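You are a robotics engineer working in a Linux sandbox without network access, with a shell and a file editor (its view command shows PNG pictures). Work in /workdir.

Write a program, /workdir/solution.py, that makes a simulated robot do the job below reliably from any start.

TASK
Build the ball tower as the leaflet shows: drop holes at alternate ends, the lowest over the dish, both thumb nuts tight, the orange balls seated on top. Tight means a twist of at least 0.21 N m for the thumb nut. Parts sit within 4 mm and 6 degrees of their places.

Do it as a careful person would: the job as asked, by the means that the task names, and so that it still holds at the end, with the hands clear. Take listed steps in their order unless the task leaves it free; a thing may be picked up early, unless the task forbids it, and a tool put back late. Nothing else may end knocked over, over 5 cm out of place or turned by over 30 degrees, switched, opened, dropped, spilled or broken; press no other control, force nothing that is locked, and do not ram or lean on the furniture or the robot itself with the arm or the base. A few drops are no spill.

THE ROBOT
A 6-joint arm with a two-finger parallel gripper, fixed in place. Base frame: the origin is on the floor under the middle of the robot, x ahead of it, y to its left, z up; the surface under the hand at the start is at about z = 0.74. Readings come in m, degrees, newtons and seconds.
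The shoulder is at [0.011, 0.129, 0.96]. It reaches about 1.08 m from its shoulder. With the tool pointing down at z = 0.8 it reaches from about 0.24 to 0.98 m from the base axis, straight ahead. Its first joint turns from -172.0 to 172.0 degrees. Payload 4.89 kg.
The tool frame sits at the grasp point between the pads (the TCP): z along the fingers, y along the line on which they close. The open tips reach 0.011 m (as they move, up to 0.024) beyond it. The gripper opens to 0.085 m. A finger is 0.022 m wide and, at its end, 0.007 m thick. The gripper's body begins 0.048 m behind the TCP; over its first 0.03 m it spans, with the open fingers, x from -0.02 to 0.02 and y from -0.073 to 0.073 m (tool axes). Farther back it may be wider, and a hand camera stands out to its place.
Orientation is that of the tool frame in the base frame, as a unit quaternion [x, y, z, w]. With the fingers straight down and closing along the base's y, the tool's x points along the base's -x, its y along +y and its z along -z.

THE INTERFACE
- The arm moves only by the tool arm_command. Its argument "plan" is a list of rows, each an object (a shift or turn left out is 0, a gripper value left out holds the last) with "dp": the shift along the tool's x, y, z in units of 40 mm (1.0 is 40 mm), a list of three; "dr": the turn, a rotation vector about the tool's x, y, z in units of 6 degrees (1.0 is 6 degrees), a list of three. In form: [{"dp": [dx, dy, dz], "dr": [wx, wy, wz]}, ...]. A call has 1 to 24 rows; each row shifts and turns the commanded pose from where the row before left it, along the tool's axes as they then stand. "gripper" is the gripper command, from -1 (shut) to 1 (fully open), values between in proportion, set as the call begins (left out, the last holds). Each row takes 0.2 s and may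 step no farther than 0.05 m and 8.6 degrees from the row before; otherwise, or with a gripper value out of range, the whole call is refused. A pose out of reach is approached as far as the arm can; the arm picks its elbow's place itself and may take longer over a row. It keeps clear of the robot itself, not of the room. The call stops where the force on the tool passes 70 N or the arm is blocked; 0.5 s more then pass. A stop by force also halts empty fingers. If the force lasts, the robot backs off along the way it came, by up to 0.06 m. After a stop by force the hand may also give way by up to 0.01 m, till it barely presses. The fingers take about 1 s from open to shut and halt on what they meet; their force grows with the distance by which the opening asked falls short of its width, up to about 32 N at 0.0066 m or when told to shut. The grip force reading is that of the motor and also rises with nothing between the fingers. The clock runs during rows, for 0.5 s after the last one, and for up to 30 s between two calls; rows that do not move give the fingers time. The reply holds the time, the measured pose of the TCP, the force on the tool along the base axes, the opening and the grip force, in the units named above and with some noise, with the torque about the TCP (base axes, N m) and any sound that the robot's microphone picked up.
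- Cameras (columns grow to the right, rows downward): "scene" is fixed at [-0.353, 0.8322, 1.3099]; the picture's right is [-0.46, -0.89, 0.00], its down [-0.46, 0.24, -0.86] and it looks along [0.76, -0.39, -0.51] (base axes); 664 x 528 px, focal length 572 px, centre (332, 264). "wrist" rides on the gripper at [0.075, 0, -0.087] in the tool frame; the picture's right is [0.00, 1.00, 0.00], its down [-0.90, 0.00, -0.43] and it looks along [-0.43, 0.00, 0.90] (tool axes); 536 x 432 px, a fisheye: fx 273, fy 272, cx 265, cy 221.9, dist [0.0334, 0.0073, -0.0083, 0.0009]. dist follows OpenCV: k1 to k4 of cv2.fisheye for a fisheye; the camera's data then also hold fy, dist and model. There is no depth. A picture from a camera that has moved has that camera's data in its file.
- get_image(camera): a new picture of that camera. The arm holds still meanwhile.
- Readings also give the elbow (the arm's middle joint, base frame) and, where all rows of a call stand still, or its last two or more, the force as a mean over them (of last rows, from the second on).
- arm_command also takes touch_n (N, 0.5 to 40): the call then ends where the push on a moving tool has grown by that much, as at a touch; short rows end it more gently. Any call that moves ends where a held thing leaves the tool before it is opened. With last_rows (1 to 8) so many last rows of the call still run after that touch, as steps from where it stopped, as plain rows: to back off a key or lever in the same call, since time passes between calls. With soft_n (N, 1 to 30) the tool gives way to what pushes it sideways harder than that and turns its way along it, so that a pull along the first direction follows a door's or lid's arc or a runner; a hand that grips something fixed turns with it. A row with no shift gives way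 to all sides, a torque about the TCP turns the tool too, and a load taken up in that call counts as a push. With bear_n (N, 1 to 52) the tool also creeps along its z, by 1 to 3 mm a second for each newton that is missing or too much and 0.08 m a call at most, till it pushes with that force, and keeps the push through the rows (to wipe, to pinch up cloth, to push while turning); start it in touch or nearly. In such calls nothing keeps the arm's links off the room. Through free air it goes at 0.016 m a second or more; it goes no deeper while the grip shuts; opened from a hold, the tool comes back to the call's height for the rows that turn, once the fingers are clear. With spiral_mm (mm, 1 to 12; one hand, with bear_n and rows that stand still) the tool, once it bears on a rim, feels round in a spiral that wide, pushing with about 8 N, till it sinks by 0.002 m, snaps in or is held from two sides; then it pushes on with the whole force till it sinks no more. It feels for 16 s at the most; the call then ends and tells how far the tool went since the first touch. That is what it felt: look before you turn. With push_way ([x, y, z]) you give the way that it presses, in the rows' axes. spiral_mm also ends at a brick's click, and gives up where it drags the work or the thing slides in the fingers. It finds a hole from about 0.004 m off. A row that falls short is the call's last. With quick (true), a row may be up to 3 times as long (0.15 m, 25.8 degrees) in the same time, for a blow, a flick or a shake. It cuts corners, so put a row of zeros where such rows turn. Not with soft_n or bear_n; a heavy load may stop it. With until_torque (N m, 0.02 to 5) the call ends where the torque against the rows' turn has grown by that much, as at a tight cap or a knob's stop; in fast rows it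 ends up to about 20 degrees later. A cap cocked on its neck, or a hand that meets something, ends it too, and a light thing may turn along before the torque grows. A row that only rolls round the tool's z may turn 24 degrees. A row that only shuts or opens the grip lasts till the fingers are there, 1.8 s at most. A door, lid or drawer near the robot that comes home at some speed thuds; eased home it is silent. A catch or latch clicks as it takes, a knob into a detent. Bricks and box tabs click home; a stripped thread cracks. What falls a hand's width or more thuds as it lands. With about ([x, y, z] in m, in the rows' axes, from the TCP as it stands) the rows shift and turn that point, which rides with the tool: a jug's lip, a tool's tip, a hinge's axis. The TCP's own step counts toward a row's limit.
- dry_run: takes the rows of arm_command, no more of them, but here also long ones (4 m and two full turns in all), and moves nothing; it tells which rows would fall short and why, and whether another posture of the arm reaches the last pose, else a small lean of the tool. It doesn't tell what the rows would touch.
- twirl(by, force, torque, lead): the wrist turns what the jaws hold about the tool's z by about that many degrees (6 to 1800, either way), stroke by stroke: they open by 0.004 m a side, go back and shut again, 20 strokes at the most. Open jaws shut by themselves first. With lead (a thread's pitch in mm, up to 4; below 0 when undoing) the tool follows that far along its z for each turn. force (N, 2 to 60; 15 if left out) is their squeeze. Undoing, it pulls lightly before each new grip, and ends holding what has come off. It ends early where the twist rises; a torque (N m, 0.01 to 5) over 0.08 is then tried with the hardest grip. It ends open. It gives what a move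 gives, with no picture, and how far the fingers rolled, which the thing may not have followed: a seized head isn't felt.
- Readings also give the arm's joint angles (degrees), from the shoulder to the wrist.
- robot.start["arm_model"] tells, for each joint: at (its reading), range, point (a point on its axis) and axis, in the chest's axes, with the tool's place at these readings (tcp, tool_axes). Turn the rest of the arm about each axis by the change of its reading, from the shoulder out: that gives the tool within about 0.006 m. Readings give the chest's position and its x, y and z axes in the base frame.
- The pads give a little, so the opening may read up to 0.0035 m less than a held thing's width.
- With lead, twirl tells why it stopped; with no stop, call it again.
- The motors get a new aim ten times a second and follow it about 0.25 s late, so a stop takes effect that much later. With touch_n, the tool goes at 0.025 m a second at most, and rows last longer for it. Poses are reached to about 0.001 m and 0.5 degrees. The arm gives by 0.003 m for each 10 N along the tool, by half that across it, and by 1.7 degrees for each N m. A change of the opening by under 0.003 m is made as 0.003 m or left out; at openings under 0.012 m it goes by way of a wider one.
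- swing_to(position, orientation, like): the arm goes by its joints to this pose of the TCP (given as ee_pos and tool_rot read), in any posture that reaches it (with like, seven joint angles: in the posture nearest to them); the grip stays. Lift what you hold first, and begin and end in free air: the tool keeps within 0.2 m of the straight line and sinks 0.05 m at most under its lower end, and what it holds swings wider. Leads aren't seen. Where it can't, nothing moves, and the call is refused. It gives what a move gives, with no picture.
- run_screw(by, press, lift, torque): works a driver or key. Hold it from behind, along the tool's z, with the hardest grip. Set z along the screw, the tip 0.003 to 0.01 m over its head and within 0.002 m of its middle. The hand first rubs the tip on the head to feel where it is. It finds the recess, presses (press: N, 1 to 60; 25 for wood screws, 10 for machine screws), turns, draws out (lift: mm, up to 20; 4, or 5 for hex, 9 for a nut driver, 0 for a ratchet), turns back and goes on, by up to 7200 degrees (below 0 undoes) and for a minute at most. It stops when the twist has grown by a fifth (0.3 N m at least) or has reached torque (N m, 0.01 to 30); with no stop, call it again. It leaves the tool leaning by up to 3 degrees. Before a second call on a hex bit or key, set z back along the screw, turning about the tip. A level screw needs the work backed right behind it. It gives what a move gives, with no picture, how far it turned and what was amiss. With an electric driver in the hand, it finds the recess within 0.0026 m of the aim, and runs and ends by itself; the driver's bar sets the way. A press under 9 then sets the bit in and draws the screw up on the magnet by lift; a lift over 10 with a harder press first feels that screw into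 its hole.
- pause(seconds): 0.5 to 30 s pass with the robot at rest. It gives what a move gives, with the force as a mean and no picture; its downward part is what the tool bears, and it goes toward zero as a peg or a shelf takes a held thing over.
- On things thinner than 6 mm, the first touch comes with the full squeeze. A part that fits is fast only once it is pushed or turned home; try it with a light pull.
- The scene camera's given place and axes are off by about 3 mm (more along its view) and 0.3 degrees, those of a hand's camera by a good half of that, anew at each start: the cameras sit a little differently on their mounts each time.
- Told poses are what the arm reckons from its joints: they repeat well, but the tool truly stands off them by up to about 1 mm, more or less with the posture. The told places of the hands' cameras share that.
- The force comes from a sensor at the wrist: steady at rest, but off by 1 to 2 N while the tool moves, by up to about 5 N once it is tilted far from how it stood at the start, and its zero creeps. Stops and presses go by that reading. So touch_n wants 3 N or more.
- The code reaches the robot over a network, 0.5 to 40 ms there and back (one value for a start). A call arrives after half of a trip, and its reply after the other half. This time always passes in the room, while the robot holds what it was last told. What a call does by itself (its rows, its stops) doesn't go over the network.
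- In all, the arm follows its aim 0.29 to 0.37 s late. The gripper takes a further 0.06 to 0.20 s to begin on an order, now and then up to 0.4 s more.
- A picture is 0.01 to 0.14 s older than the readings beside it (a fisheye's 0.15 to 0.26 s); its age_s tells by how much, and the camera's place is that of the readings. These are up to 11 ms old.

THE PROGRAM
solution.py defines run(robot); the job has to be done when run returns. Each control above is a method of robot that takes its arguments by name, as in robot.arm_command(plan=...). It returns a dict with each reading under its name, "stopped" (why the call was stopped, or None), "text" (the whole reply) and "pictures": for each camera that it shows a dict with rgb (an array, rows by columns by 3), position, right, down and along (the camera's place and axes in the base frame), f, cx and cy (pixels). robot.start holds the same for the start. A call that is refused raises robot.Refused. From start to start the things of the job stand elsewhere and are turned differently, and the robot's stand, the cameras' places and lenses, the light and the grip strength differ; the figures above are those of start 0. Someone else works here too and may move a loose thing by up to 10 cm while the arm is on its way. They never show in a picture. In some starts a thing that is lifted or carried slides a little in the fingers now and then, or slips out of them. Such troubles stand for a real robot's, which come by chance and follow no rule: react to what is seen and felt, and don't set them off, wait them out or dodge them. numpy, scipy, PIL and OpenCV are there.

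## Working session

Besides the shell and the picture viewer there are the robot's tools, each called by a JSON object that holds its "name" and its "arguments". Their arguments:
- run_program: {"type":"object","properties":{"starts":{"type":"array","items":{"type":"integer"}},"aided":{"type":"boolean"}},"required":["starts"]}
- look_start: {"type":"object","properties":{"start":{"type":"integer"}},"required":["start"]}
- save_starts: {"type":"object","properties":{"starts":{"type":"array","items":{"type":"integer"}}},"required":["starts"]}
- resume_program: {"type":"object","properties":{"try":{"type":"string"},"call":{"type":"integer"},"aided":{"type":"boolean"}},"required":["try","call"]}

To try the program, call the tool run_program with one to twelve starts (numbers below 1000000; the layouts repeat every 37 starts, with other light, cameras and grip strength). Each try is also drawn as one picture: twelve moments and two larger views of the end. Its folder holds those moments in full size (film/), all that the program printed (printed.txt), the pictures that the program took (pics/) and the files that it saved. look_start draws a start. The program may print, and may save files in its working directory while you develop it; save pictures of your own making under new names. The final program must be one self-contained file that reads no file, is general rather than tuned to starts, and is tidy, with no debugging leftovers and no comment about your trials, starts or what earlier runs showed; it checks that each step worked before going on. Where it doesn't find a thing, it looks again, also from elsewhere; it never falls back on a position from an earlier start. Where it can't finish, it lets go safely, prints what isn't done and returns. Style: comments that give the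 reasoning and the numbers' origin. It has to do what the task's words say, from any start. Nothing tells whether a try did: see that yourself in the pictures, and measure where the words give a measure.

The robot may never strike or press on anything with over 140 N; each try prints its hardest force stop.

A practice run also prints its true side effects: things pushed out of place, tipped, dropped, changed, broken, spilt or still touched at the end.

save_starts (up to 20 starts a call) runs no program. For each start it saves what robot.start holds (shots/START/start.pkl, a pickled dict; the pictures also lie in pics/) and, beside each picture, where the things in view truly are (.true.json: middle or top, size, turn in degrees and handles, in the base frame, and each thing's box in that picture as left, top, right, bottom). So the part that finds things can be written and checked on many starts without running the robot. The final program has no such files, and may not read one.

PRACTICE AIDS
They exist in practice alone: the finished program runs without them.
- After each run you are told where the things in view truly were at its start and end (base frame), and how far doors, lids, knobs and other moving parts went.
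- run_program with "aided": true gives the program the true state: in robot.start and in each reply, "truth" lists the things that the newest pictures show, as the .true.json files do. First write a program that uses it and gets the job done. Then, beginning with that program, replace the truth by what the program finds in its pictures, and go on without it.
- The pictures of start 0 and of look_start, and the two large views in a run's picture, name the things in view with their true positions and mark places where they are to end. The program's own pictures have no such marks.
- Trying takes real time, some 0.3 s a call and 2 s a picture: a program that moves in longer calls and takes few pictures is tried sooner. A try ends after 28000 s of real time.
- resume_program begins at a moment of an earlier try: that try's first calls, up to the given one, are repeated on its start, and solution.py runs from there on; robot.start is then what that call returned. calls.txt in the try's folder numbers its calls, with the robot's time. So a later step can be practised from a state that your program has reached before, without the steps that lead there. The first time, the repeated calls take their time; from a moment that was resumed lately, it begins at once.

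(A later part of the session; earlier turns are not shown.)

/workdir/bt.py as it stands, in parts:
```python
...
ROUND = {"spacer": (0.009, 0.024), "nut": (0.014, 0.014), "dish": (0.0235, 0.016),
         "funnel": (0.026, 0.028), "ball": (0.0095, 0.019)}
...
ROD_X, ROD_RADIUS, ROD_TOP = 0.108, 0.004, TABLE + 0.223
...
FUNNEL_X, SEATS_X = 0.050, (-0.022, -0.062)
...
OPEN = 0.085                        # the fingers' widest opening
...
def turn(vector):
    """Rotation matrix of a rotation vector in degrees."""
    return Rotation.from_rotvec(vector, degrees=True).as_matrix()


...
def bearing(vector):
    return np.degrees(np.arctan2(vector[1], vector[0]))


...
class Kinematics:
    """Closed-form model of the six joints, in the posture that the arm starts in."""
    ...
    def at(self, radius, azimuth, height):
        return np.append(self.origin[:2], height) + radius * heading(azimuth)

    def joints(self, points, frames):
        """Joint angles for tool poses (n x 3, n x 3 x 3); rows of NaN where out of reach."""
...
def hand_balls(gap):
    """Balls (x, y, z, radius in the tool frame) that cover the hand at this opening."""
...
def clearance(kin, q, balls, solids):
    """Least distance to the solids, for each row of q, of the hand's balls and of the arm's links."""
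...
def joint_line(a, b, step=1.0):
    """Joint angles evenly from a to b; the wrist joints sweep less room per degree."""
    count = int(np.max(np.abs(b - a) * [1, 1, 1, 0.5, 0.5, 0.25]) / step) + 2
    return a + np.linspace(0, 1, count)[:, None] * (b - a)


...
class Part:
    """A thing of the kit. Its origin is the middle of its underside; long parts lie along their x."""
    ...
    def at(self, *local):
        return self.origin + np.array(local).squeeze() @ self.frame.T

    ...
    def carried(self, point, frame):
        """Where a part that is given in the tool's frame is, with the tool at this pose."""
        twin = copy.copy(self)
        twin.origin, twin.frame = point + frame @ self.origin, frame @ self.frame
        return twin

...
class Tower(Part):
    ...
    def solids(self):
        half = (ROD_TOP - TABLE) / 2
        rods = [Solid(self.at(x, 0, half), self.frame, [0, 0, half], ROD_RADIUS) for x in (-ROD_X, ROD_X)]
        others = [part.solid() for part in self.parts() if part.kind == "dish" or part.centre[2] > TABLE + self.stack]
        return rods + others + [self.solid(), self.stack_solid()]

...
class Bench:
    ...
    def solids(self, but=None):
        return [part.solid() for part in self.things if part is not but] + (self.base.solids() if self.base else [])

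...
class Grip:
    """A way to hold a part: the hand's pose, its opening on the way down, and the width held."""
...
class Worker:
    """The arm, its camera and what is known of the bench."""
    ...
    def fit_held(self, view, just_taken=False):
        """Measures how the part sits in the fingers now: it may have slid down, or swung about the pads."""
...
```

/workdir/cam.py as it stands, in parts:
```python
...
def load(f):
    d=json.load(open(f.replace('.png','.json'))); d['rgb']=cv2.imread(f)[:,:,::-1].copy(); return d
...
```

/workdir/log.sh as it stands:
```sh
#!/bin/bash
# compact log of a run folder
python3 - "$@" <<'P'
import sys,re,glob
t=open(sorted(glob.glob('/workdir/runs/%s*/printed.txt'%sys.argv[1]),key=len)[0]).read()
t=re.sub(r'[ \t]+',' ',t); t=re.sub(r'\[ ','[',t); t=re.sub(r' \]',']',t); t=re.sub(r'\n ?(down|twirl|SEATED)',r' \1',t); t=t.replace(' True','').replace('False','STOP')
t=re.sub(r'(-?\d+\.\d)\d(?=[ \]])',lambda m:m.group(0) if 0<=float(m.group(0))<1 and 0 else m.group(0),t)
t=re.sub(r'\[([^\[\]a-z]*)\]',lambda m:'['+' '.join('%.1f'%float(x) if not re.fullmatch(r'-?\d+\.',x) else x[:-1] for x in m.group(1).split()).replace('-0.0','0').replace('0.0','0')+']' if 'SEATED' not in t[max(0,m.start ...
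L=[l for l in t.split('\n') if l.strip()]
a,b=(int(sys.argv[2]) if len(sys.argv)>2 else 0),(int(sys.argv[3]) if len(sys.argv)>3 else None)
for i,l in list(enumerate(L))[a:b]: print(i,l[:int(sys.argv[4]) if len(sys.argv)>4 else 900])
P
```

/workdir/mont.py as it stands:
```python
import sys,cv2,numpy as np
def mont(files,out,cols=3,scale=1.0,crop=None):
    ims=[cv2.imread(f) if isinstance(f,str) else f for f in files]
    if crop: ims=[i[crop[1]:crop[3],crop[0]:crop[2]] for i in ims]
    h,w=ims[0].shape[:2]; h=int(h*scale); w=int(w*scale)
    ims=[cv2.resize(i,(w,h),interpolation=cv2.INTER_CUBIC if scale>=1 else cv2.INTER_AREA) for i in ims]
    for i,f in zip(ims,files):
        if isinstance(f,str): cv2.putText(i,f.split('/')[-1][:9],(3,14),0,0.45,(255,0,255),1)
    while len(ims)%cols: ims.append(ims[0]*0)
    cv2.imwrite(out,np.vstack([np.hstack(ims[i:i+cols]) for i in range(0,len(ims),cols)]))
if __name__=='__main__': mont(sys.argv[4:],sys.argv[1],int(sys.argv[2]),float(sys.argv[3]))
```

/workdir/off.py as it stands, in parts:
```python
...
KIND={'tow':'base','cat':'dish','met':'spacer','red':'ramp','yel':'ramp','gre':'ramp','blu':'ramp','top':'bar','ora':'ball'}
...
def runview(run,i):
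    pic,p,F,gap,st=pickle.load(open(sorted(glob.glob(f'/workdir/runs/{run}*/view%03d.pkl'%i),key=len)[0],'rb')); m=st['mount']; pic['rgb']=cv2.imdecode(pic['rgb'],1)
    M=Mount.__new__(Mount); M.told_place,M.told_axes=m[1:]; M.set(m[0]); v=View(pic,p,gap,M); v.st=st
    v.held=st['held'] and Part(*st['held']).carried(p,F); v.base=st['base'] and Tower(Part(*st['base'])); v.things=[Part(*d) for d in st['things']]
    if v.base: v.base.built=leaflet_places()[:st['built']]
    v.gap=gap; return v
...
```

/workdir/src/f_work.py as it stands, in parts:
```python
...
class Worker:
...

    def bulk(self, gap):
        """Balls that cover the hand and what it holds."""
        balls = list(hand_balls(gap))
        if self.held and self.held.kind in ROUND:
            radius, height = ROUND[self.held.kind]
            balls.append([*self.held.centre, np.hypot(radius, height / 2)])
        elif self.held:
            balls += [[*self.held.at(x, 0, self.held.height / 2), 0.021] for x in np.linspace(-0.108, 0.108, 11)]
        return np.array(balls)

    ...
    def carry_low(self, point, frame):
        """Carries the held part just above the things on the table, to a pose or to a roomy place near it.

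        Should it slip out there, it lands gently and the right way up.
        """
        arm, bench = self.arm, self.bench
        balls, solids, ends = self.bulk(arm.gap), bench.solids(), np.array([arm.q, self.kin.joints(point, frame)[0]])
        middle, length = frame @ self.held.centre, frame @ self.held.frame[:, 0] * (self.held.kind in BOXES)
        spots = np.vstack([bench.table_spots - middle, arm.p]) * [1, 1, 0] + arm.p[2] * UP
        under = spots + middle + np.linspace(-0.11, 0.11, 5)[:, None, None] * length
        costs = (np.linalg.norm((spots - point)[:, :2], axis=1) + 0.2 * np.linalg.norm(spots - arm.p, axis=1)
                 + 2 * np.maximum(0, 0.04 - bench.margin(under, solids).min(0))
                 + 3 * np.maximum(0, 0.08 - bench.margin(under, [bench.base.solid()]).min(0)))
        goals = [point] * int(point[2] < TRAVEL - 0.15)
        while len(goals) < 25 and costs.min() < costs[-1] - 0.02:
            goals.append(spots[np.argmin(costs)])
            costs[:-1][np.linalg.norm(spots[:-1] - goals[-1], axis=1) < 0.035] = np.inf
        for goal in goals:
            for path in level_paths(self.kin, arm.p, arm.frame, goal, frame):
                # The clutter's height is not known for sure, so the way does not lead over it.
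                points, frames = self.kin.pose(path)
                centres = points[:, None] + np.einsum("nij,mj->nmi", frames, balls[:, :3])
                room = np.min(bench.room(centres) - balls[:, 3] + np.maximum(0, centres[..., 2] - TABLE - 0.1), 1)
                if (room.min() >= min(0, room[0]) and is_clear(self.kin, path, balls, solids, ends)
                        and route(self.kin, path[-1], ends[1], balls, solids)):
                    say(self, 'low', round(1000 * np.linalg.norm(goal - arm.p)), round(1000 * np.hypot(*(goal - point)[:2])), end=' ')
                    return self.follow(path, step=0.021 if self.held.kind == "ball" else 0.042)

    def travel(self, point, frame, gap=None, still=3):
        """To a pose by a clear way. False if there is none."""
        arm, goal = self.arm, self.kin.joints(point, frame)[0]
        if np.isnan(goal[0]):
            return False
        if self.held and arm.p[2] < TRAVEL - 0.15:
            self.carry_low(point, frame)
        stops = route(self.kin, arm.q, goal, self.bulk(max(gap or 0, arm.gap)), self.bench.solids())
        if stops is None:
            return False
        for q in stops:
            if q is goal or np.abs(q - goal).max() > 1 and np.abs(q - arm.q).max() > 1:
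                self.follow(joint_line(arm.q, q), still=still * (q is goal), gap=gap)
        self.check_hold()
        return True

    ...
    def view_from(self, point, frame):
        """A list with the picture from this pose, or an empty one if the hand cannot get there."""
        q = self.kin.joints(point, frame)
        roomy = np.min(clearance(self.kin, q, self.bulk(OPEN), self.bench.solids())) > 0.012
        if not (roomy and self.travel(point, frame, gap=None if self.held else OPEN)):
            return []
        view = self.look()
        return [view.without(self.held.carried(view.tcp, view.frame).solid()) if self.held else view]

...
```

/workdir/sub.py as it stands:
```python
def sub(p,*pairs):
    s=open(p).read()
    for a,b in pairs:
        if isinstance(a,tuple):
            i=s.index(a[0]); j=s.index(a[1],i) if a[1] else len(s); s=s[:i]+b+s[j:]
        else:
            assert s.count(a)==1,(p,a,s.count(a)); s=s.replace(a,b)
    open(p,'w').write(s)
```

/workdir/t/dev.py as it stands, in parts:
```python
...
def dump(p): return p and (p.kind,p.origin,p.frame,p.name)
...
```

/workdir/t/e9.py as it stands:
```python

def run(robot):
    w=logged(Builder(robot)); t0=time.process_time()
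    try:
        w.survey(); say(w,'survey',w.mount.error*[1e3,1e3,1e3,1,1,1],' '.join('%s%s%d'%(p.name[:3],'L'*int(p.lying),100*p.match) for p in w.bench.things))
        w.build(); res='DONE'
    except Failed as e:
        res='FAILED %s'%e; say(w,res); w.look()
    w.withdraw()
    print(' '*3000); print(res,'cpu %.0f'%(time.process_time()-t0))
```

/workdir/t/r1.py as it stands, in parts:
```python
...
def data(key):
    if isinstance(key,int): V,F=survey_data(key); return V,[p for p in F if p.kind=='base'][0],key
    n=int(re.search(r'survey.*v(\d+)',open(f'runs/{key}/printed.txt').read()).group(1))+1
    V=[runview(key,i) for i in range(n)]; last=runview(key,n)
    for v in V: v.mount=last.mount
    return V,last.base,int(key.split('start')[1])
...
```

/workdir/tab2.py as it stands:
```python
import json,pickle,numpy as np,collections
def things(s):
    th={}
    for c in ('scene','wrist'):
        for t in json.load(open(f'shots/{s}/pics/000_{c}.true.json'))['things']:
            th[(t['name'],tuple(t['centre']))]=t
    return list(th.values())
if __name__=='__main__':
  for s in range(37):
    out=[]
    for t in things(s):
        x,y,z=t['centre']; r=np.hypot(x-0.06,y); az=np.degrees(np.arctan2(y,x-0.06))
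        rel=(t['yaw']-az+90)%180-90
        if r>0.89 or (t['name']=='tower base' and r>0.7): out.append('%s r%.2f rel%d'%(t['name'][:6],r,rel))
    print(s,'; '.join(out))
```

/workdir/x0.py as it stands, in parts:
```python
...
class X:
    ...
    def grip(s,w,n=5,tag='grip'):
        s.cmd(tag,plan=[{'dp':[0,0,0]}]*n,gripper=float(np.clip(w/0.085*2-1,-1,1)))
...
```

```bash
cd /workdir; ./log.sh 050_start51 0 400 520 | tail -22
```

```text
1 take dish 0 [12 0] 0.81 [-0.2 0.2] gap 46.7 36.5 held 0.56 [-0.1 0.7 0.1] [0.1 -2.1 0] low 430 202 held 0.68 [-0.1 0 0.2] [0.1 -0.3 0] sight 0.83 [-0.1 0.2] rest 0.58 | t114 c53 v19
2  SEATED dish 0.87/0.5 | t120 c56 v20
3 take spacer 0 [0 0] 0.67 [-0.5 -0.1] gap 16.3 36.8 held 0.45 [0 0.5 -1.6] [-0.3 -2.5 -0] low 40 125 held 0.36 [0 0.1 0.1] [-0.1 0.4 -0] sight 0.79 [0.1 0.2] 0.76 settle 2 [0.3 -0.2] 0.0  down 27.61 [-1.5 -1.0 0.8] ease [-0.8 -0.8 0.4]  down -3.19 [0.1 -0.5 0.5]  SEATED spacer 0.71/0.5 | t162 c78 v24
4 take spacer 0 [0 0] 0.64 [-0.3 0] gap 17.7 39.8 held 0.52 [0 0.7 -0.1] [-0.1 -2.2 -0] low 235 142 held 0.62 [0 0.1 -0.1] [0 -0.3 0] sight 0.77 [0.4 0] 0.77 settle 3 [0 0.1] 0.0  down 27.53 [-1.6 0.4 0.8] ease [0 0.1 0.4]  down -3.37 [0.1 -0.1 0.1]  SEATED spacer 0.65/0.8 | t206 c101 v28
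5 take red 0 [6 0] 0.85 [0.3 0.1] gap 34.0 41.2 held 0.78 [-0.7 0.8 -0.3] [0.1 0 0.1] low 75 175 held 0.8 [0 0 0] [0 0.2 0] held 0.82 [-0.1 0 0.1] [0 0 0] sight 0.81 [0 -0.7] 0.81 settle 1 [-0.2 0] 0.03  down 161.12 [0 0.5 0.8]  down 117.02 [0 -0.7 0.7]  down 78.22 [2.3 1.1 1.9] ease [0.5 0.1 1.2]  down 37.52 [0.7 0.4 1.0]  down -0.68 [-0.1 0.3 4.7]  SEATED red 0.83/1.2 | t269 c129 v33
6 take spacer 0 [0 0] 0.66 [-0.3 -0] gap 17.7 37.5 held 0.67 [-0.5 0.8 0] [-0.1 -1.9 0] low 29 122 held 0.6 [0 0 -0.2] [-0.1 -0.4 -0] sight 0.77 [-1.3 0.4] 0.7 settle 1 [0.2 0.1] -0.0  down 26.95 [0 -0.1 0]  down -2.05 [1.3 1.6 0.1]  SEATED spacer 0.66/0.7 | t309 c149 v37
7 take spacer 0 [0 0] 0.64 [-0.1 0.1] gap 17.7 41.9 held 0.72 [-0.7 0.8 0] [0 -1.9 -0] low 51 125 held 0.62 [-0 0.1 0] [0 0 0] sight 0.73 [0.1 -0.2] 0.65 settle 0 [-0.1 -0.2] -0.0  down 27.38 [-0.2 0 -0.2]  down -3.72 [0.4 0.8 0.1]  SEATED spacer 0.60/0.2 | t344 c168 v41
8 take yellow 0 [6 0] 0.86 [0.7 -0.1] gap 34.0 41.0 held 0.84 [-0.4 0.8 -0.2] [0 0.1 0.1] low 163 217 held 0.84 [-0.1 0.1 -0.1] [0 0 0] held 0.88 [-0 0 -0.1] [0 0 0] sight 0.83 [-0.1 -0.6] 0.85 settle 3 [0 0] -0.17  down 122.6 [-0.1 -0.1 0]  down 79.3 [0.1 -0.3 0.5]  down 39.4 [-1.9 -3.1 1.2] ease [-1.0 -1.3 0.6] ease [-0.1 1.3 0.2] ease [0.6 -0.1 0.3]  down -0.7 [0.1 -0.1 1.4]  SEATED yellow 0.77/0.7 | t415 c200 v46
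9 take spacer 0 [0 0] 0.64 [-0.7 -0.1] gap 17.7 37.4 held 0.57 [-0.4 0.8 -0.9] [0.1 -2.3 -0] low 112 122 held 0.44 [0.4 0.6 -0.8] [0.1 2.5 0] sight 0.81 [-0.3 0.7] 0.72 settle 1 [0.2 -0.1] -0.0  down 62.21 [0.7 0.4 -0.9] STOP held 0.42 [0.1 -0.3 0.1] [0.1 0.5 0] level [0.5 -0.4 0] 0.0  down 63.91 [1.2 0.1 0]  down 20.31 [-2.7 1.5 1.6] ease [0.2 0.6 0.2]  down -3.29 [1.2 0.4 -0.2]  SEATED spacer 0.50/0.4 | t470 c228 v51
10 take spacer 0 [0 0] 0.67 [-0.3 -0.2] gap 18.0 39.3 held 0.58 [-0.3 0.8 -0.1] [-0.3 -1.9 0] low 309 196 held 0.63 [0 0.1 0] [0.1 -0.3 0] sight 0.74 [0.1 0.3] 0.75 settle 1 [0.3 0.1] 0.0  down 27.03 [-0.4 -1.3 1.1] ease [0.1 -0.5 0.8]  down -3.07 [0.1 0.4 0]  SEATED spacer 0.54/0.4 | t510 c248 v55
11 take green 0 [0 0] 0.83 [0.3 0.1] gap 34.0 40.6 held 0.75 [0.8 0.8 -0.2] [-0.1 0.7 0.2] low 262 217 held 0.73 [0 0 -0.3] [0 -0.7 -0.1] held 0.73 [0.1 0 0] [0 0.1 0] sight 0.78 [-0.1 -0.7] 0.86 settle 6 [-0.1 -0.1] 0.17  down 83.57 [-0.6 -0.9 -0.2] held 0.75 [-0.2 0 -0.3] [-0.1 -0.2 -0.2] level [-0.3 0.2 0] -16.25 ease [-1.2 -1.1 -0.3] ease [1.9 0.1 -0.1] ease [0.1 0.1 0.1]  down 83.69 [-0.5 -0.3 -0.6]  down 39.59 [0.1 0.2 -0.1]  down 0.59 [0.6 1.9 0.7]  SEATED green 0.79/0.9 | t593 c287 v61
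12 take spacer 0 [12 0] 0.71 [-0.4 0] gap 18.0 38.6 held 0.35 [-0.1 0.4 0.8] [-0.3 1.5 -0.1] low 93 128 held 0.5 [0.2 0.2 0] [-0.2 -2.9 0] sight 0.74 [-0.7 0.3] 0.57 settle 4 [-0.4 0] -0.0  down 44.07 [0 -0.2 -0.7] STOP held 0.58 [0.1 0.2 -0.2] [0.2 0.6 0.1] level [0.4 -0.1 0] -17.76 ease [0.5 -0.4 -0.6]  down 7.23 [0.2 0.1 -0.1]  down -2.47 [0 -0.1 -0.2]  SEATED spacer 0.63/0.3 | t644 c315 v66
13 take spacer 0 [0 0] 0.7 [-0.2 0.3] gap 17.7 38.6 held 0.46 [-0.2 0.8 -6.3] [0.3 -20.9 0] low 369 124 held 0.51 [-5.5 -0.3 11.6] [0 12.9 0] sight 0.74 [0.3 -0.2] 0.74 settle 1 [-0.3 0.1] 0.0  down 56.69 [0.1 0.1 1.1] STOP held 0.43 [0 -0 0.3] [0 0.1 0] level [0.2 0 -0] -5.62  down 56.18 [-0.2 0.4 0.2] STOP held 0.46 [-0.1 -0 0] [0.2 -0.7 0] level [0.2 0.8 -0] -5.81  down 56.05 [-0.2 0 0.5] STOP held 0.43 [-0.2 -0.1 0.1] [0 -1.4 0] level [-0.4 1.3 0] -6.07  down 55.65 [-0.2 -0.2 0.8] STOP held 0.43 [-0.2 -0 -0.1] [0.
14 Trying again, since the spacer is not to be seen in its place.
15 MISHAP | t861 c496 v102
16 missing spacer 1 [] | t893 c513 v109
17 missing spacer 1 [(array([567.75, 288.76, 891.]), 0, 0.79, 295)] | t893 c513 v109
18 inspect spacer [567.8 288.8 891] 0 0.79 4 -> (array([567.97, 288.67, 891.]), 0, 0.53) | t917 c522 v113
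19 take spacer 0 [0 0] 0.18 [-0.2 0.8] Trying again, since the spacer is not where it was.
20 MISHAP | t924 c525 v114
21 FAILED the tower's base is nowhere to be seen | t993 c568 v134
22 FAILED the tower's base is nowhere to be seen cpu 50
```

View /workdir/runs/050_start51/film.png

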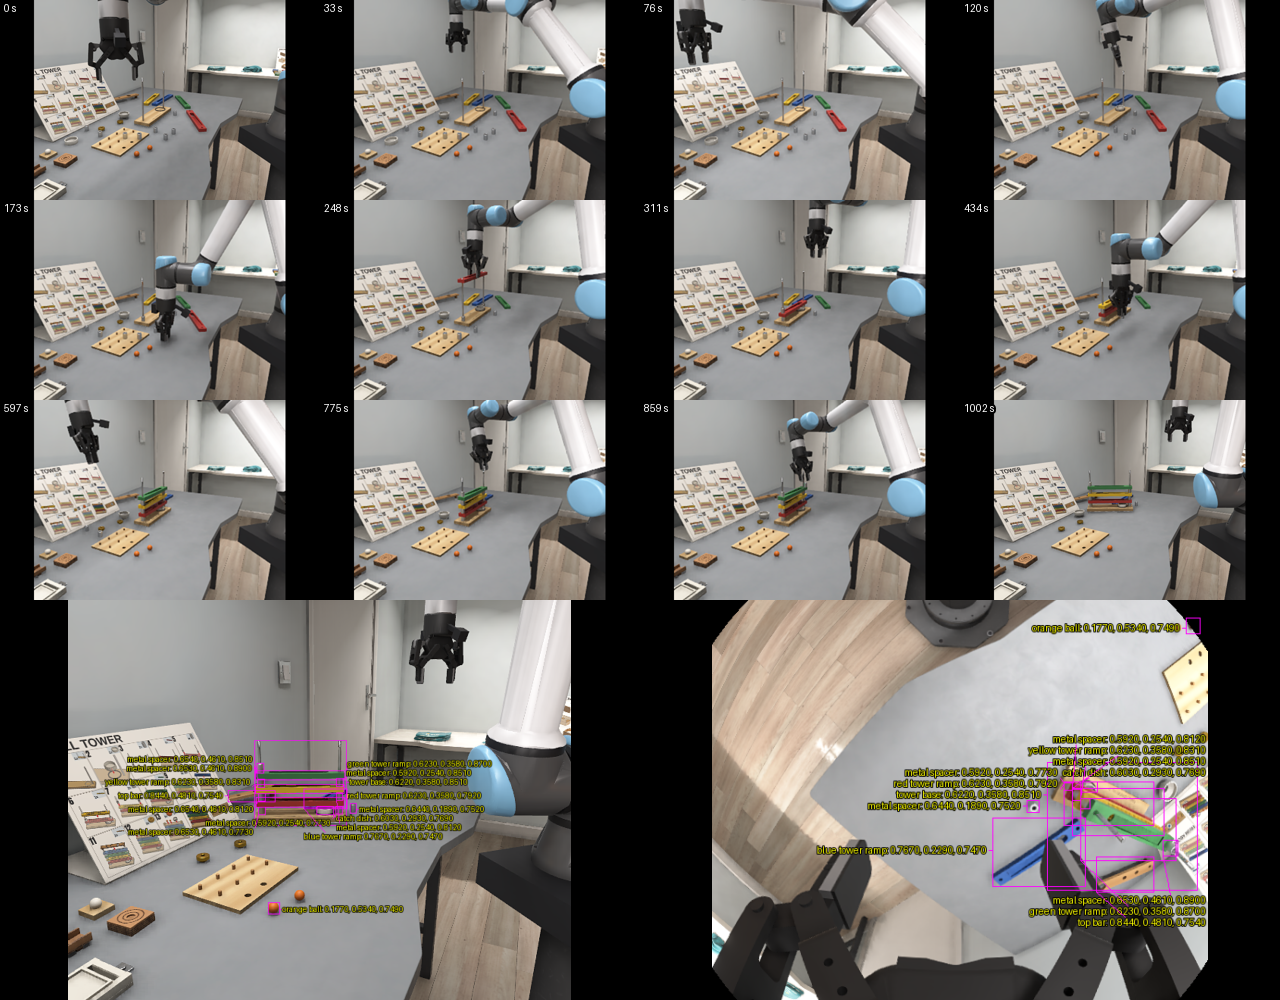

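```bash
cd /workdir; ./log.sh 050_start51 13 14 6000 | sed 's/ down /\n down /g' | cut -c1-200 | head -70; sed -n 496,535p runs/050_start51/calls.txt | cut -c1-200; cat t/o2.py
```

```text
13 take spacer 0 [0 0] 0.7 [-0.2 0.3] gap 17.7 38.6 held 0.46 [-0.2 0.8 -6.3] [0.3 -20.9 0] low 369 124 held 0.51 [-5.5 -0.3 11.6] [0 12.9 0] sight 0.74 [0.3 -0.2] 0.74 settle 1 [-0.3 0.1] 0.0 
 down 56.69 [0.1 0.1 1.1] STOP held 0.43 [0 -0 0.3] [0 0.1 0] level [0.2 0 -0] -5.62 
 down 56.18 [-0.2 0.4 0.2] STOP held 0.46 [-0.1 -0 0] [0.2 -0.7 0] level [0.2 0.8 -0] -5.81 
 down 56.05 [-0.2 0 0.5] STOP held 0.43 [-0.2 -0.1 0.1] [0 -1.4 0] level [-0.4 1.3 0] -6.07 
 down 55.65 [-0.2 -0.2 0.8] STOP held 0.43 [-0.2 -0 -0.1] [0.1 -1.4 0] level [-0.6 1.6 0] -6.3 
 down 55.61 [-0.5 0 0.9] STOP held 0.46 [-0.2 -0.1 0.1] [0.1 -1.2 0] level [-0.1 1.3 0] -6.51 
 down 55.44 [-0.2 -0.4 0.4] STOP held 0.44 [0 0.1 -0.1] [0 -0.5 0] level [-0.3 0.2 0] -6.45 
 down 55.73 [0.2 -0.6 0.6] STOP held 0.44 [0 0 0] [0 -0.3 0] level [0.2 0.3 -0] -6.23 held 0.44 [0 0.1 -0.1] [0.1 -0.3 0] sight 0.73 [0.1 -0.5] 0.65 settle 0 [0.2 0.2] -0.0 
 down 55.49 [0 0.8 -0.2] STOP held 0.45 [0 0 -0.1] [0.1 -0.2 0] level [0 0.4 0] -6.42 
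 down 55.55 [0.1 0.6 -0.3] STOP held 0.43 [0 0.1 0] [-0.1 -0.2 0] level [-0.3 0.2 0] -6.41 
 down 55.65 [-0.3 0.3 0.2] STOP held 0.45 [-0.1 0 0] [0 -0.4 0] level [0.1 0.4 -0] -6.3 
 down 55.37 [0.3 0.9 -0.5] STOP held 0.45 [-0.1 0 -0.2] [0 -1.1 0] level [-0.3 1.0 0] -6.43 
 down 55.61 [0 0.4 -0.3] STOP held 0.44 [-0.1 0 -0.4] [-0.1 -1.7 0] level [-0.4 1.7 0] -6.02 
 down 55.91 [-0.5 0.3 -0.2] STOP held 0.46 [-0.1 -0.1 -0.1] [0 -0.5 -0] level [-0.5 0.6 0] -6.01 
 down 55.75 [-0.3 -0.1 -0.3] STOP held 0.46 [0 0.1 -0.3] [-0.1 -1.1 0] level [0 0.8 0] -5.9 held 0.46 [-0.1 -0 0.3] [0 0 0] sight 0.72 [0.2 -0.1] 0.61 settle 2 [0.4 -0.1] 0.0 
 down 55.63 [0.4 0 0.7] STOP held 0.48 [-0.1 0 -0.1] [0 -0.6 0] level [0 0.5 0] -6.31 
 down 55.64 [-0.5 -0.4 0.4] STOP held 0.49 [0 0 0.1] [0 0.1 0] level [-0.1 -0.1 0] -6.38 
 down 55.66 [-0.2 -0.2 0.1] STOP held 0.5 [-0.1 0 0] [0 -0.4 0] level [-0.2 0.3 0] -6.28 
 down 55.57 [-0.1 0.1 0] STOP held 0.48 [0 0 0.1] [0 0.2 0] level [0.3 -0.1 0] -6.51 
 down 55.44 [0.1 0 -0.2] STOP held 0.49 [0 0.1 0] [0 -0.3 0] level [-0.2 0.3 0] -6.48 
 down 55.36 [-0.1 -0.2 0.1] STOP held 0.48 [-0.1 0 0] [0 -0.3 0] level [0.1 0.4 -0] -6.62 
 down 55.42 [-0.1 -0.3 0.1] STOP held 0.5 [0 0.1 -0.1] [-0.1 -0.3 -0.1] level [-0.2 0.2 0] -6.46 held 0.44 [-0.1 -0.1 0.1] [0.1 0 0] sight 0.7 [0.1 0] 0.55 settle 0 [-0.1 0.2] 0.0 
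 down 55.2 [0 0.2 0.1] STOP held 0.49 [0.1 0.1 -0.1] [-0.2 0.1 -0.1] level [0.1 -0.1 0] -6.6 
 down 55.34 [0.6 -1.0 -0.1] STOP held 0.49 [0 0 0] [-0.2 0.1 -0.1] level [-0.1 -0.2 0] -6.6 
 down 55.33 [0.3 -0.3 -0.3] STOP held 0.49 [0 0.1 0.2] [-0.2 0.4 -0.1] level [-0.1 -0.6 0] -6.83 
 down 55.09 [0 -0.7 0.3] STOP held 0.5 [0 0.1 0.1] [-0.2 0.1 -0.1] level [-0.4 0.1 0] -6.9 
 down 54.92 [0.3 -0.3 0.5] STOP held 0.49 [0 0 0] [-0.1 -0.2 0] level [0 0.1 0] -6.99 
 down 55.03 [-0.1 -0.2 0.3] STOP held 0.5 [0 0 0] [-0.1 0 0] level [-0.1 0.1 0] -6.86 
 down 54.96 [0.3 -0.5 0.4] STOP held 0.5 [0 0 0] [-0.1 -0.2 0] level [-0.2 0.3 0] -7.0 held 0.48 [-0.1 0 0.3] [-0.1 0.2 0] sight 0.71 [0 -0.4] 0.58 settle 0 [-0.2 0.1] 0.0 
 down 27.23 [-3.0 -0.8 0.9] ease [-2.6 -1.0 -0.6] ease [-2.4 -1.5 -0.1] ease [-2.3 -1.5 0] ease [-2.4 -0.7 -0.8] 
 down -2.47 [-3.0 -0.4 1.3]  SEATED spacer 0.29/0.6 | t861 c496 v102
496 861.4 s get_image
497 862.7 s arm_command
498 864.0 s arm_command
499 867.3 s arm_command
500 870.4 s arm_command
501 870.4 s get_image
502 874.5 s arm_command
503 874.5 s get_image
504 878.6 s arm_command
505 878.6 s get_image
506 882.7 s arm_command
507 882.7 s get_image
508 888.8 s arm_command
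509 888.8 s get_image
510 890.9 s arm_command
511 890.9 s get_image
512 893.0 s arm_command
513 893.0 s get_image
514 901.4 s arm_command
515 904.2 s arm_command
516 904.3 s get_image
517 908.4 s arm_command
518 908.4 s get_image
519 912.5 s arm_command
520 912.5 s get_image
521 916.6 s arm_command
522 916.6 s get_image
523 920.7 s arm_command
524 923.8 s arm_command
525 923.8 s get_image
526 925.1 s arm_command
527 927.2 s arm_command
528 930.6 s arm_command
529 933.9 s arm_command
530 933.9 s get_image
531 938.0 s arm_command
532 938.1 s get_image
533 942.2 s arm_command
534 942.2 s get_image
535 946.3 s arm_command
import sys; sys.path.insert(0,'/workdir')
from off import *
def heldshots(run,idx,k=3,w=380,h=380,outline=True):
    ims=[]
    for i in idx:
        v=runview(run,i); P=v.tcp+.02*v.frame[:,2]
        im=crop(draw(v,[v.held] if v.held and outline else [],k),v,P,k,w,h); cv2.putText(im,str(i),(5,20),0,.7,(255,0,255),2); ims.append(im)
    return ims
if __name__=='__main__':
    ims=heldshots(sys.argv[1],eval(sys.argv[2]),outline=len(sys.argv)<4); mont(ims,'v/a.png',5)
```

```bash
cd /workdir; python3 t/o2.py 050_start51 "[67,68,69,70,71,80,93,101,102,114]"; cat > /tmp/a.py <<'P'
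import sys; sys.path.insert(0,'/workdir')
from off import *
ims=[]
for i in (102,103,106,110,111,112,113,114,115):
    v=runview('050_start51',i); im=cv2.resize(v.data['rgb'][:,:,::-1],None,fx=1,fy=1); cv2.putText(im,str(i),(5,20),0,.7,(255,0,255),2); ims.append(im)
    T=v.st['truth'] or []
    b=[t for t in T if t['name'].startswith('tower')]
    print(i,v.tcp,v.gap,[(np.round(t.get('middle'),3),t.get('turn')) for t in b], [np.round(t['middle'],3) for t in T if 'spacer' in t['name'] and t['middle'][2]>.88])
mont(ims,'v/b.png',3)
P
python3 /tmp/a.py
```

```text
Traceback (most recent call last):
  File "/tmp/a.py", line 8, in <module>
    print(i,v.tcp,v.gap,[(np.round(t.get('middle'),3),t.get('turn')) for t in b], [np.round(t['middle'],3) for t in T if 'spacer' in t['name'] and t['middle'][2]>.88])
                          ~~~~~~~~^^^^^^^^^^^^^^^^^^^
TypeError: unsupported operand type(s) for *: 'NoneType' and 'float'
```

View /workdir/v/a.png

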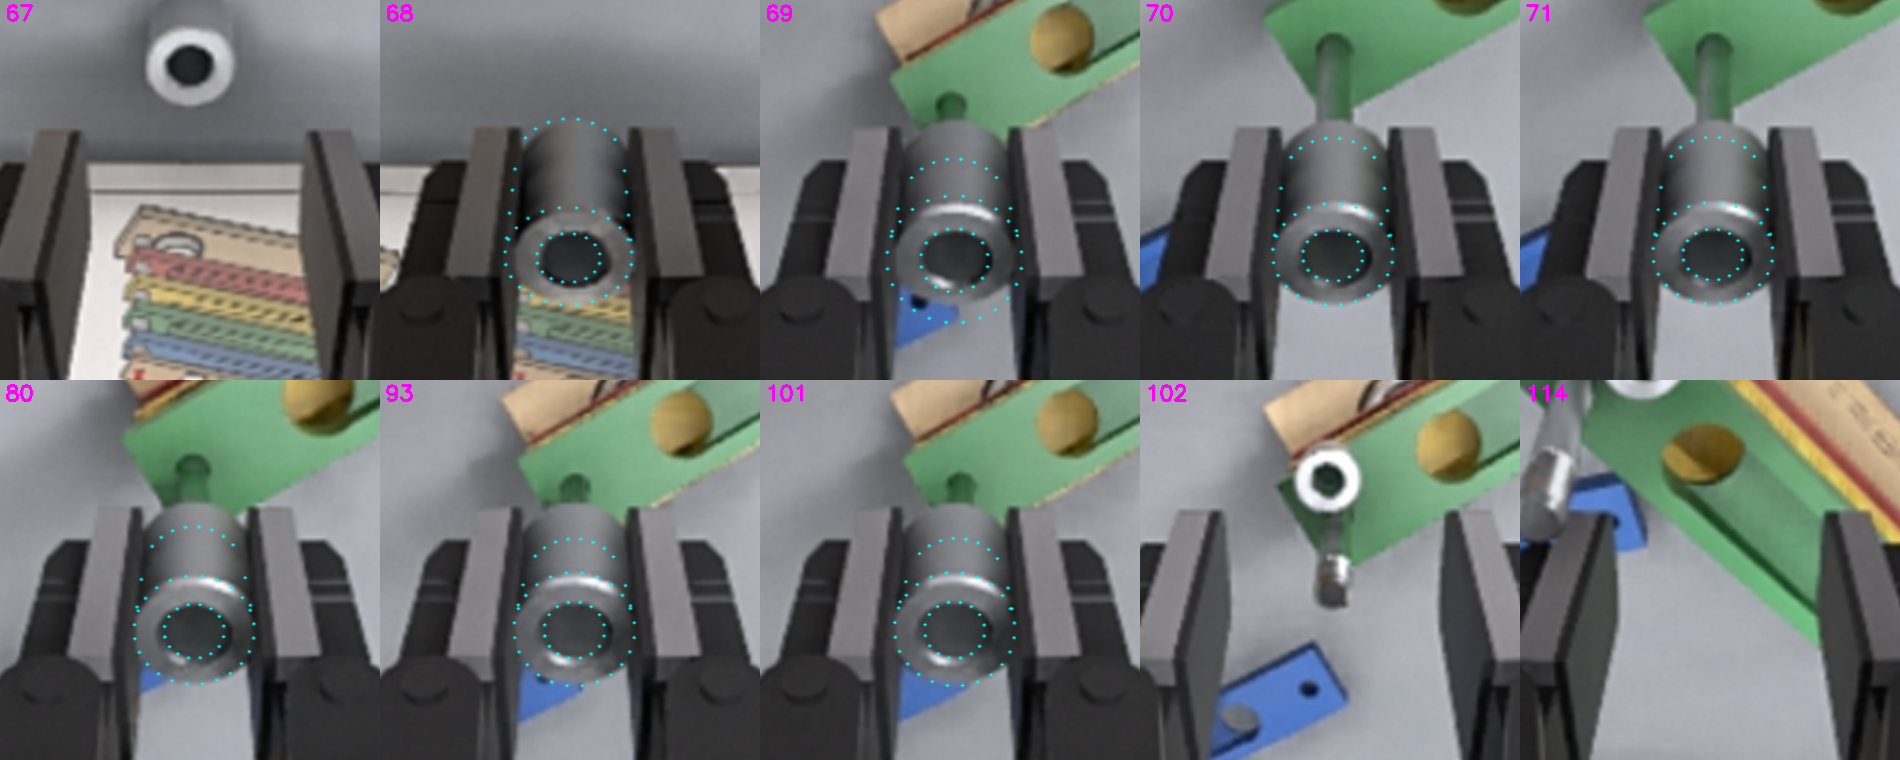

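```bash
cd /workdir; cat > /tmp/a.py <<'P'
import sys; sys.path.insert(0,'/workdir')
from off import *
ims=[]
for i in (102,109,110,111,112,113,114,115,116):
    v=runview('050_start51',i); im=cv2.resize(v.data['rgb'][:,:,::-1],None,fx=1,fy=1); cv2.putText(im,str(i),(5,20),0,.7,(255,0,255),2); ims.append(im)
    T=v.st['truth'] or []
    if i==102: print(T[0])
    b=[t for t in T if t['name'].startswith('tower')]
    print(i,v.tcp,v.gap,bearing(v.frame[:,0]).round(),v.frame[2].round(2),[{k:t[k] for k in t if k not in('name','size','box','handles')} for t in b][:1])
mont(ims,'v/b.png',3)
P
python3 /tmp/a.py | cut -c1-420
```

```text
{'name': 'tower base', 'centre': [0.505, 0.371, 0.851], 'size': [0.25, 0.08, 0.223], 'yaw': -45.0, 'tilt': 0, 'foot_top_z': [0.74, 0.963]}
102 [0.57 0.29 1.02] 0.0337 -166.0 [ 0.34 -0.01 -0.94] [{'centre': [0.505, 0.371, 0.851], 'yaw': -45.0, 'tilt': 0, 'foot_top_z': [0.74, 0.963]}]
109 [0.54 0.35 1.06] 0.0852 -144.0 [-0.01  0.   -1.  ] [{'centre': [0.505, 0.371, 0.851], 'yaw': -45.0, 'tilt': 0, 'foot_top_z': [0.74, 0.963]}]
110 [0.57 0.27 0.97] 0.0852 90.0 [ 0. -0. -1.] [{'centre': [0.505, 0.371, 0.851], 'yaw': -45.0, 'tilt': 0, 'foot_top_z': [0.74, 0.963]}]
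111 [0.59 0.29 0.97] 0.0852 180.0 [ 0.   -0.01 -1.  ] [{'centre': [0.505, 0.371, 0.851], 'yaw': -45.0, 'tilt': 0, 'foot_top_z': [0.74, 0.963]}]
112 [0.57 0.31 0.97] 0.0852 -90.0 [-0. -0. -1.] [{'centre': [0.505, 0.371, 0.851], 'yaw': -45.0, 'tilt': 0, 'foot_top_z': [0.74, 0.963]}]
113 [0.55 0.29 0.97] 0.0852 -0.0 [-0. -0. -1.] [{'centre': [0.505, 0.371, 0.851], 'yaw': -45.0, 'tilt': 0, 'foot_top_z': [0.74, 0.963]}]
114 [0.57 0.29 0.98] 0.0337 -150.0 [-0.01 -0.   -1.  ] [{'centre': [0.61, 0.362, 0.855], 'yaw': -106.0, 'tilt': 6, 'foot_top_z': [0.739, 0.97]}]
115 [0.49 0.36 1.02] 0.0848 45.0 [-0. -0. -1.] [{'centre': [0.622, 0.358, 0.851], 'yaw': -107.0, 'tilt': 0, 'foot_top_z': [0.74, 0.963]}]
116 [0.52 0.36 1.03] 0.0848 135.0 [-0. -0. -1.] [{'centre': [0.622, 0.358, 0.851], 'yaw': -107.0, 'tilt': 0, 'foot_top_z': [0.74, 0.963]}]
```

View /workdir/v/b.png

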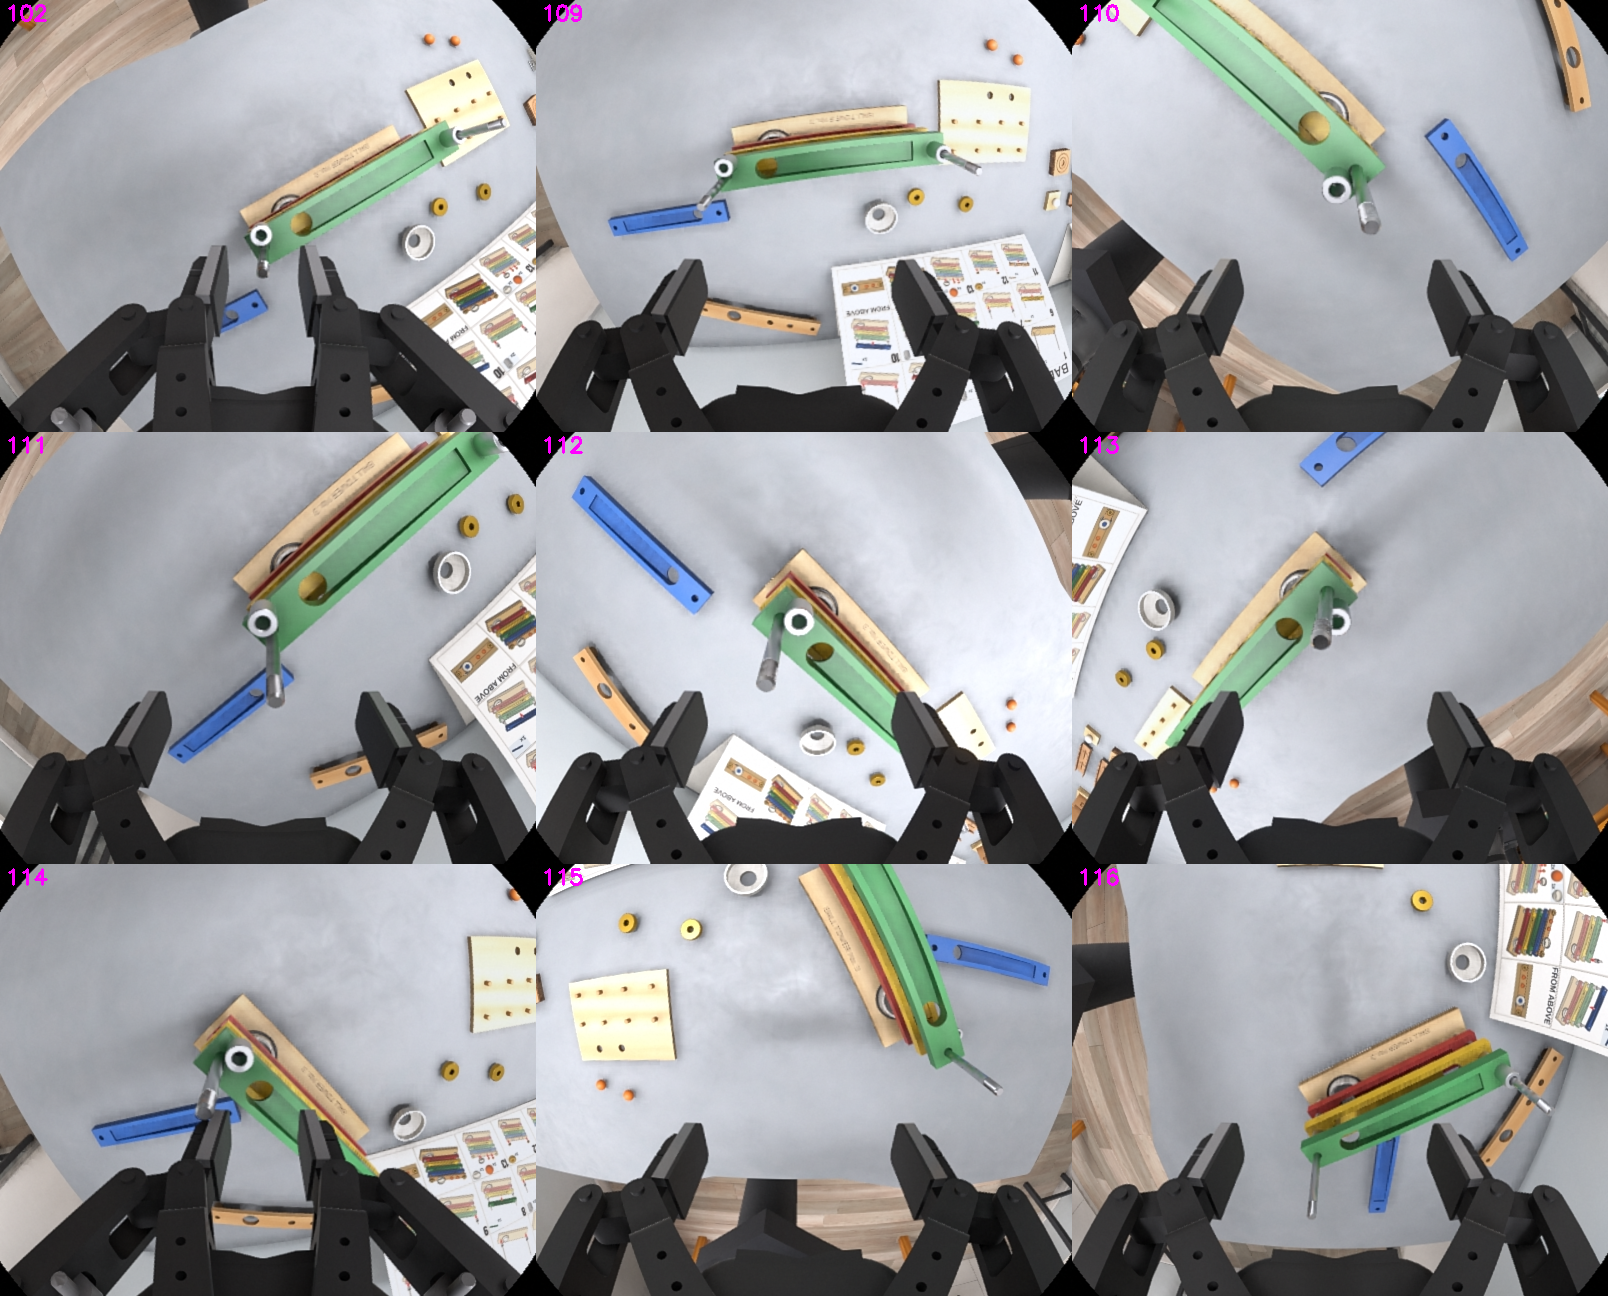

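```bash
cd /workdir; cat > /tmp/a.py <<'P'
import sys; sys.path.insert(0,'/workdir')
from off import *
a,b=runview('050_start51',113),runview('050_start51',114)
kin=Kinematics(pickle.load(open('shots/14/start.pkl','rb')))
qa,qb=kin.joints(a.tcp,a.frame)[0],kin.joints(b.tcp,b.frame)[0]
for g in (.085,.06,.034): print(g,(clearance(kin,joint_line(qa,qb),hand_balls(g),a.base.solids()[:2])[0]*1000).round()[::3])
P
python3 /tmp/a.py
cat > t/h1.py <<'P'
"""in-hand fits replayed on logged runs, against the truth"""
import sys,os,re,bt; sys.path.insert(0,'/workdir')
from off import *
bt.say=lambda *a,**k:None
def episodes(run,kinds):
    fs=sorted(glob.glob(f'/workdir/runs/{run}/view*.pkl')); ep=[]; 
    for f in fs:
        st=pickle.load(open(f,'rb'))[4]; i=int(f[-7:-4])
        if st['held'] and st['held'][0] in kinds: ep.append(i)
        elif ep: yield ep; ep=[]
    if ep: yield ep
def truth_of(v,part):
    T=[t for t in v.st['truth'] or [] if KIND.get(t['name'][:3])==part.kind and np.linalg.norm(np.array(t['centre'])-v.tcp)<.06]
    return min(T,key=lambda t:np.linalg.norm(np.array(t['centre'])-part.centre)) if T else None
def collect(runs,kinds):
    out=[]
    for run in runs:
        for ep in episodes(run,kinds): out.append((run,ep))
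    return out
def replay(run,ep,fit_held):
    w=Worker.__new__(Worker); res=[]
    for n,i in enumerate(ep[:8]):
        v=runview(run,i)
        if n==0:
            w.held=Part(*v.st['held']); g=v.st['grip']; w.grip=Grip.__new__(Grip); w.grip.__dict__.update(g); w.grip.held=Part(*g['held']); w.as_taken=w.held
        p=w.held.carried(v.tcp,v.frame); t=truth_of(v,p)
        near=v.base and min(np.hypot(*(p.centre-v.base.at(x,0,0))[:2]) for x in (-ROD_X,0,ROD_X,FUNNEL_X))<.02
        touched=bool(n and near and Part(*v.st['held']).carried(v.tcp,v.frame).origin[2]<ROD_TOP+.015)
        if n and not touched and v.tcp[2]>1.015 and not near and p.kind in ROUND: continue
        r=fit_held(w,v,n==0,touched)
        if t: res.append((i,n==0,touched,r.match,(r.centre-t['centre'])@turn([0,0,bearing(v.frame[:,0])])*1000,abs(r.tilt),t['tilt'],r,v))
    return res
if __name__=='__main__':
    runs=[f.split('/')[-1] for f in sorted(glob.glob('/workdir/runs/0[45][0-9]_start*')) if os.path.exists(f+'/view030.pkl') and f.split('/')[-1][:3]>='043']
    E=collect(runs,sys.argv[1].split(',')); pickle.dump(E,open('/tmp/eps_%s.pkl'%sys.argv[1],'wb')); print(len(E))
    R=[]
    for run,ep in E:
        for r in replay(run,ep,lambda w,v,j,t: w.fit_held(v,j)):
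            R.append([r[1],r[2],r[3],*r[4],r[5],r[6]])
            if np.linalg.norm(r[4])>3.5 or abs(r[5]-r[6])>5: print(run,*[np.round(x,2) for x in r[:7]])
    R=np.array(R,float)
    for name,m in (('taken',R[:,0]>0),('free',(R[:,0]==0)&(R[:,1]==0)),('touched',R[:,1]>0)):
        if m.any(): print(name,m.sum(),'match',np.percentile(R[m,2],[5,25,50,75]),'err',np.median(R[m,3:6],0),np.percentile(np.abs(R[m,3:6]-np.median(R[m,3:6],0)),90,axis=0),'tilt est',np.percentile(R[m,6],[50,90]),'true',np.percentile(R[m,7],[50,90,100]))
P
time python3 t/h1.py spacer 2>&1 | tail -30
```

```text
0.085 [39. 32. 26. 20. 16. 14. 15. 16. 19. 22. 26. 30. 34.]
0.06 [29. 23. 16.  9.  4.  1.  2.  3.  6.  9. 13. 18. 21.]
0.034 [21. 15.  9.  4. -2. -5. -5. -6. -6. -3.  1.  5.  9.]
116
Traceback (most recent call last):
  File "/workdir/t/h1.py", line 40, in <module>
    if np.linalg.norm(r[4])>3.5 or abs(r[5]-r[6])>5: print(run,*[np.round(x,2) for x in r[:7]])
                                                                 ~~~~~~~~^^^^^
numpy._core._exceptions._UFuncOutputCastingError: Cannot cast ufunc 'multiply' output from dtype('float64') to dtype('bool') with casting rule 'same_kind'
real	0m12.415s
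user	0m5.126s
sys	0m0.971s
```

```bash
cd /workdir; python3 - <<'P'
from sub import sub
sub('src/f_work.py',
('''    def bulk(self, gap):
        """Balls that cover the hand and what it holds."""
        balls = list(hand_balls(gap))
''','''    def bulk(self, gap=None):
        """Balls that cover what the hand holds, and the hand while it goes from its opening to this one."""
        change = 0 if gap is None else gap - self.arm.gap
        balls = [ball for part_way in np.linspace(0, change, int(abs(change) / 0.02 + 1.9)) for ball in hand_balls(self.arm.gap + part_way)]
'''),
("self.bulk(arm.gap), bench.solids()","self.bulk(), bench.solids()"),
("self.bulk(max(gap or 0, arm.gap))","self.bulk(gap)"),
("""        q = self.kin.joints(point, frame)
        roomy = np.min(clearance(self.kin, q, self.bulk(OPEN), self.bench.solids())) > 0.012
        if not (roomy and self.travel(point, frame, gap=None if self.held else OPEN)):
""","""        gap = None if self.held else OPEN
        roomy = np.min(clearance(self.kin, self.kin.joints(point, frame), self.bulk(gap), self.bench.solids())) > 0.012
        if not (roomy and self.travel(point, frame, gap=gap)):
"""))
P
sed -i 's/np.round(x,2) for x in r\[:7\]/np.round(np.array(x,float),2) for x in r[:7]/' t/h1.py; ./build.sh t/dev.py t/e9.py;  time python3 t/h1.py spacer 2>&1 | tail -40
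```

```text
116
043_start0 68.0 1.0 0.0 0.5 [-0.9   0.03  1.04] 83.44 90.0
043_start8 75.0 1.0 0.0 0.61 [ 0.08 -0.6  -3.82] 89.17 90.0
050_start51 68.0 1.0 0.0 0.46 [-0.34 -1.14  6.37] 20.92 0.0
050_start51 69.0 0.0 0.0 0.51 [-3.01 -0.45 -7.35] 12.89 21.0
050_start51 70.0 0.0 1.0 0.43 [-4.75 -0.33 -6.62] 0.16 7.0
050_start51 71.0 0.0 1.0 0.46 [-5.15 -0.35 -6.81] 0.77 7.0
050_start51 72.0 0.0 1.0 0.43 [-5.98 -0.81 -7.07] 1.37 6.0
050_start51 73.0 0.0 1.0 0.43 [-5.14 -0.59 -7.31] 1.7 7.0
050_start51 74.0 0.0 1.0 0.46 [-6.01 -0.38 -7.51] 1.32 8.0
050_start51 75.0 0.0 1.0 0.44 [-5.97 -0.62 -7.44] 0.34 10.0
050_start55 34.0 1.0 0.0 0.25 [ 0.31 -0.52 -1.43] 6.32 0.0
050_start57 65.0 1.0 0.0 0.43 [ 0.12 -0.98 -0.39] 13.11 0.0
050_start58 82.0 1.0 0.0 0.63 [-0.46 -1.04 -0.  ] 2.08 180.0
050_start58 83.0 0.0 0.0 0.63 [-0.56 -0.32 -0.25] 0.59 178.0
taken 116 match [0.4  0.48 0.54 0.59] err [-0.05 -0.48  0.18] [1.09 0.84 1.13] tilt est [2.03 2.71] true [  0.   0. 180.]
free 112 match [0.46 0.51 0.55 0.6 ] err [-0.18 -0.48  0.22] [1.17 0.75 1.19] tilt est [0.39 1.45] true [  2.   3. 178.]
touched 11 match [0.38 0.43 0.43 0.45] err [-4.75 -0.61 -6.62] [5.61 0.37 7.63] tilt est [0.65 1.37] true [ 6.  8. 10.]
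real	0m52.249s
user	0m51.303s
sys	0m0.233s
```

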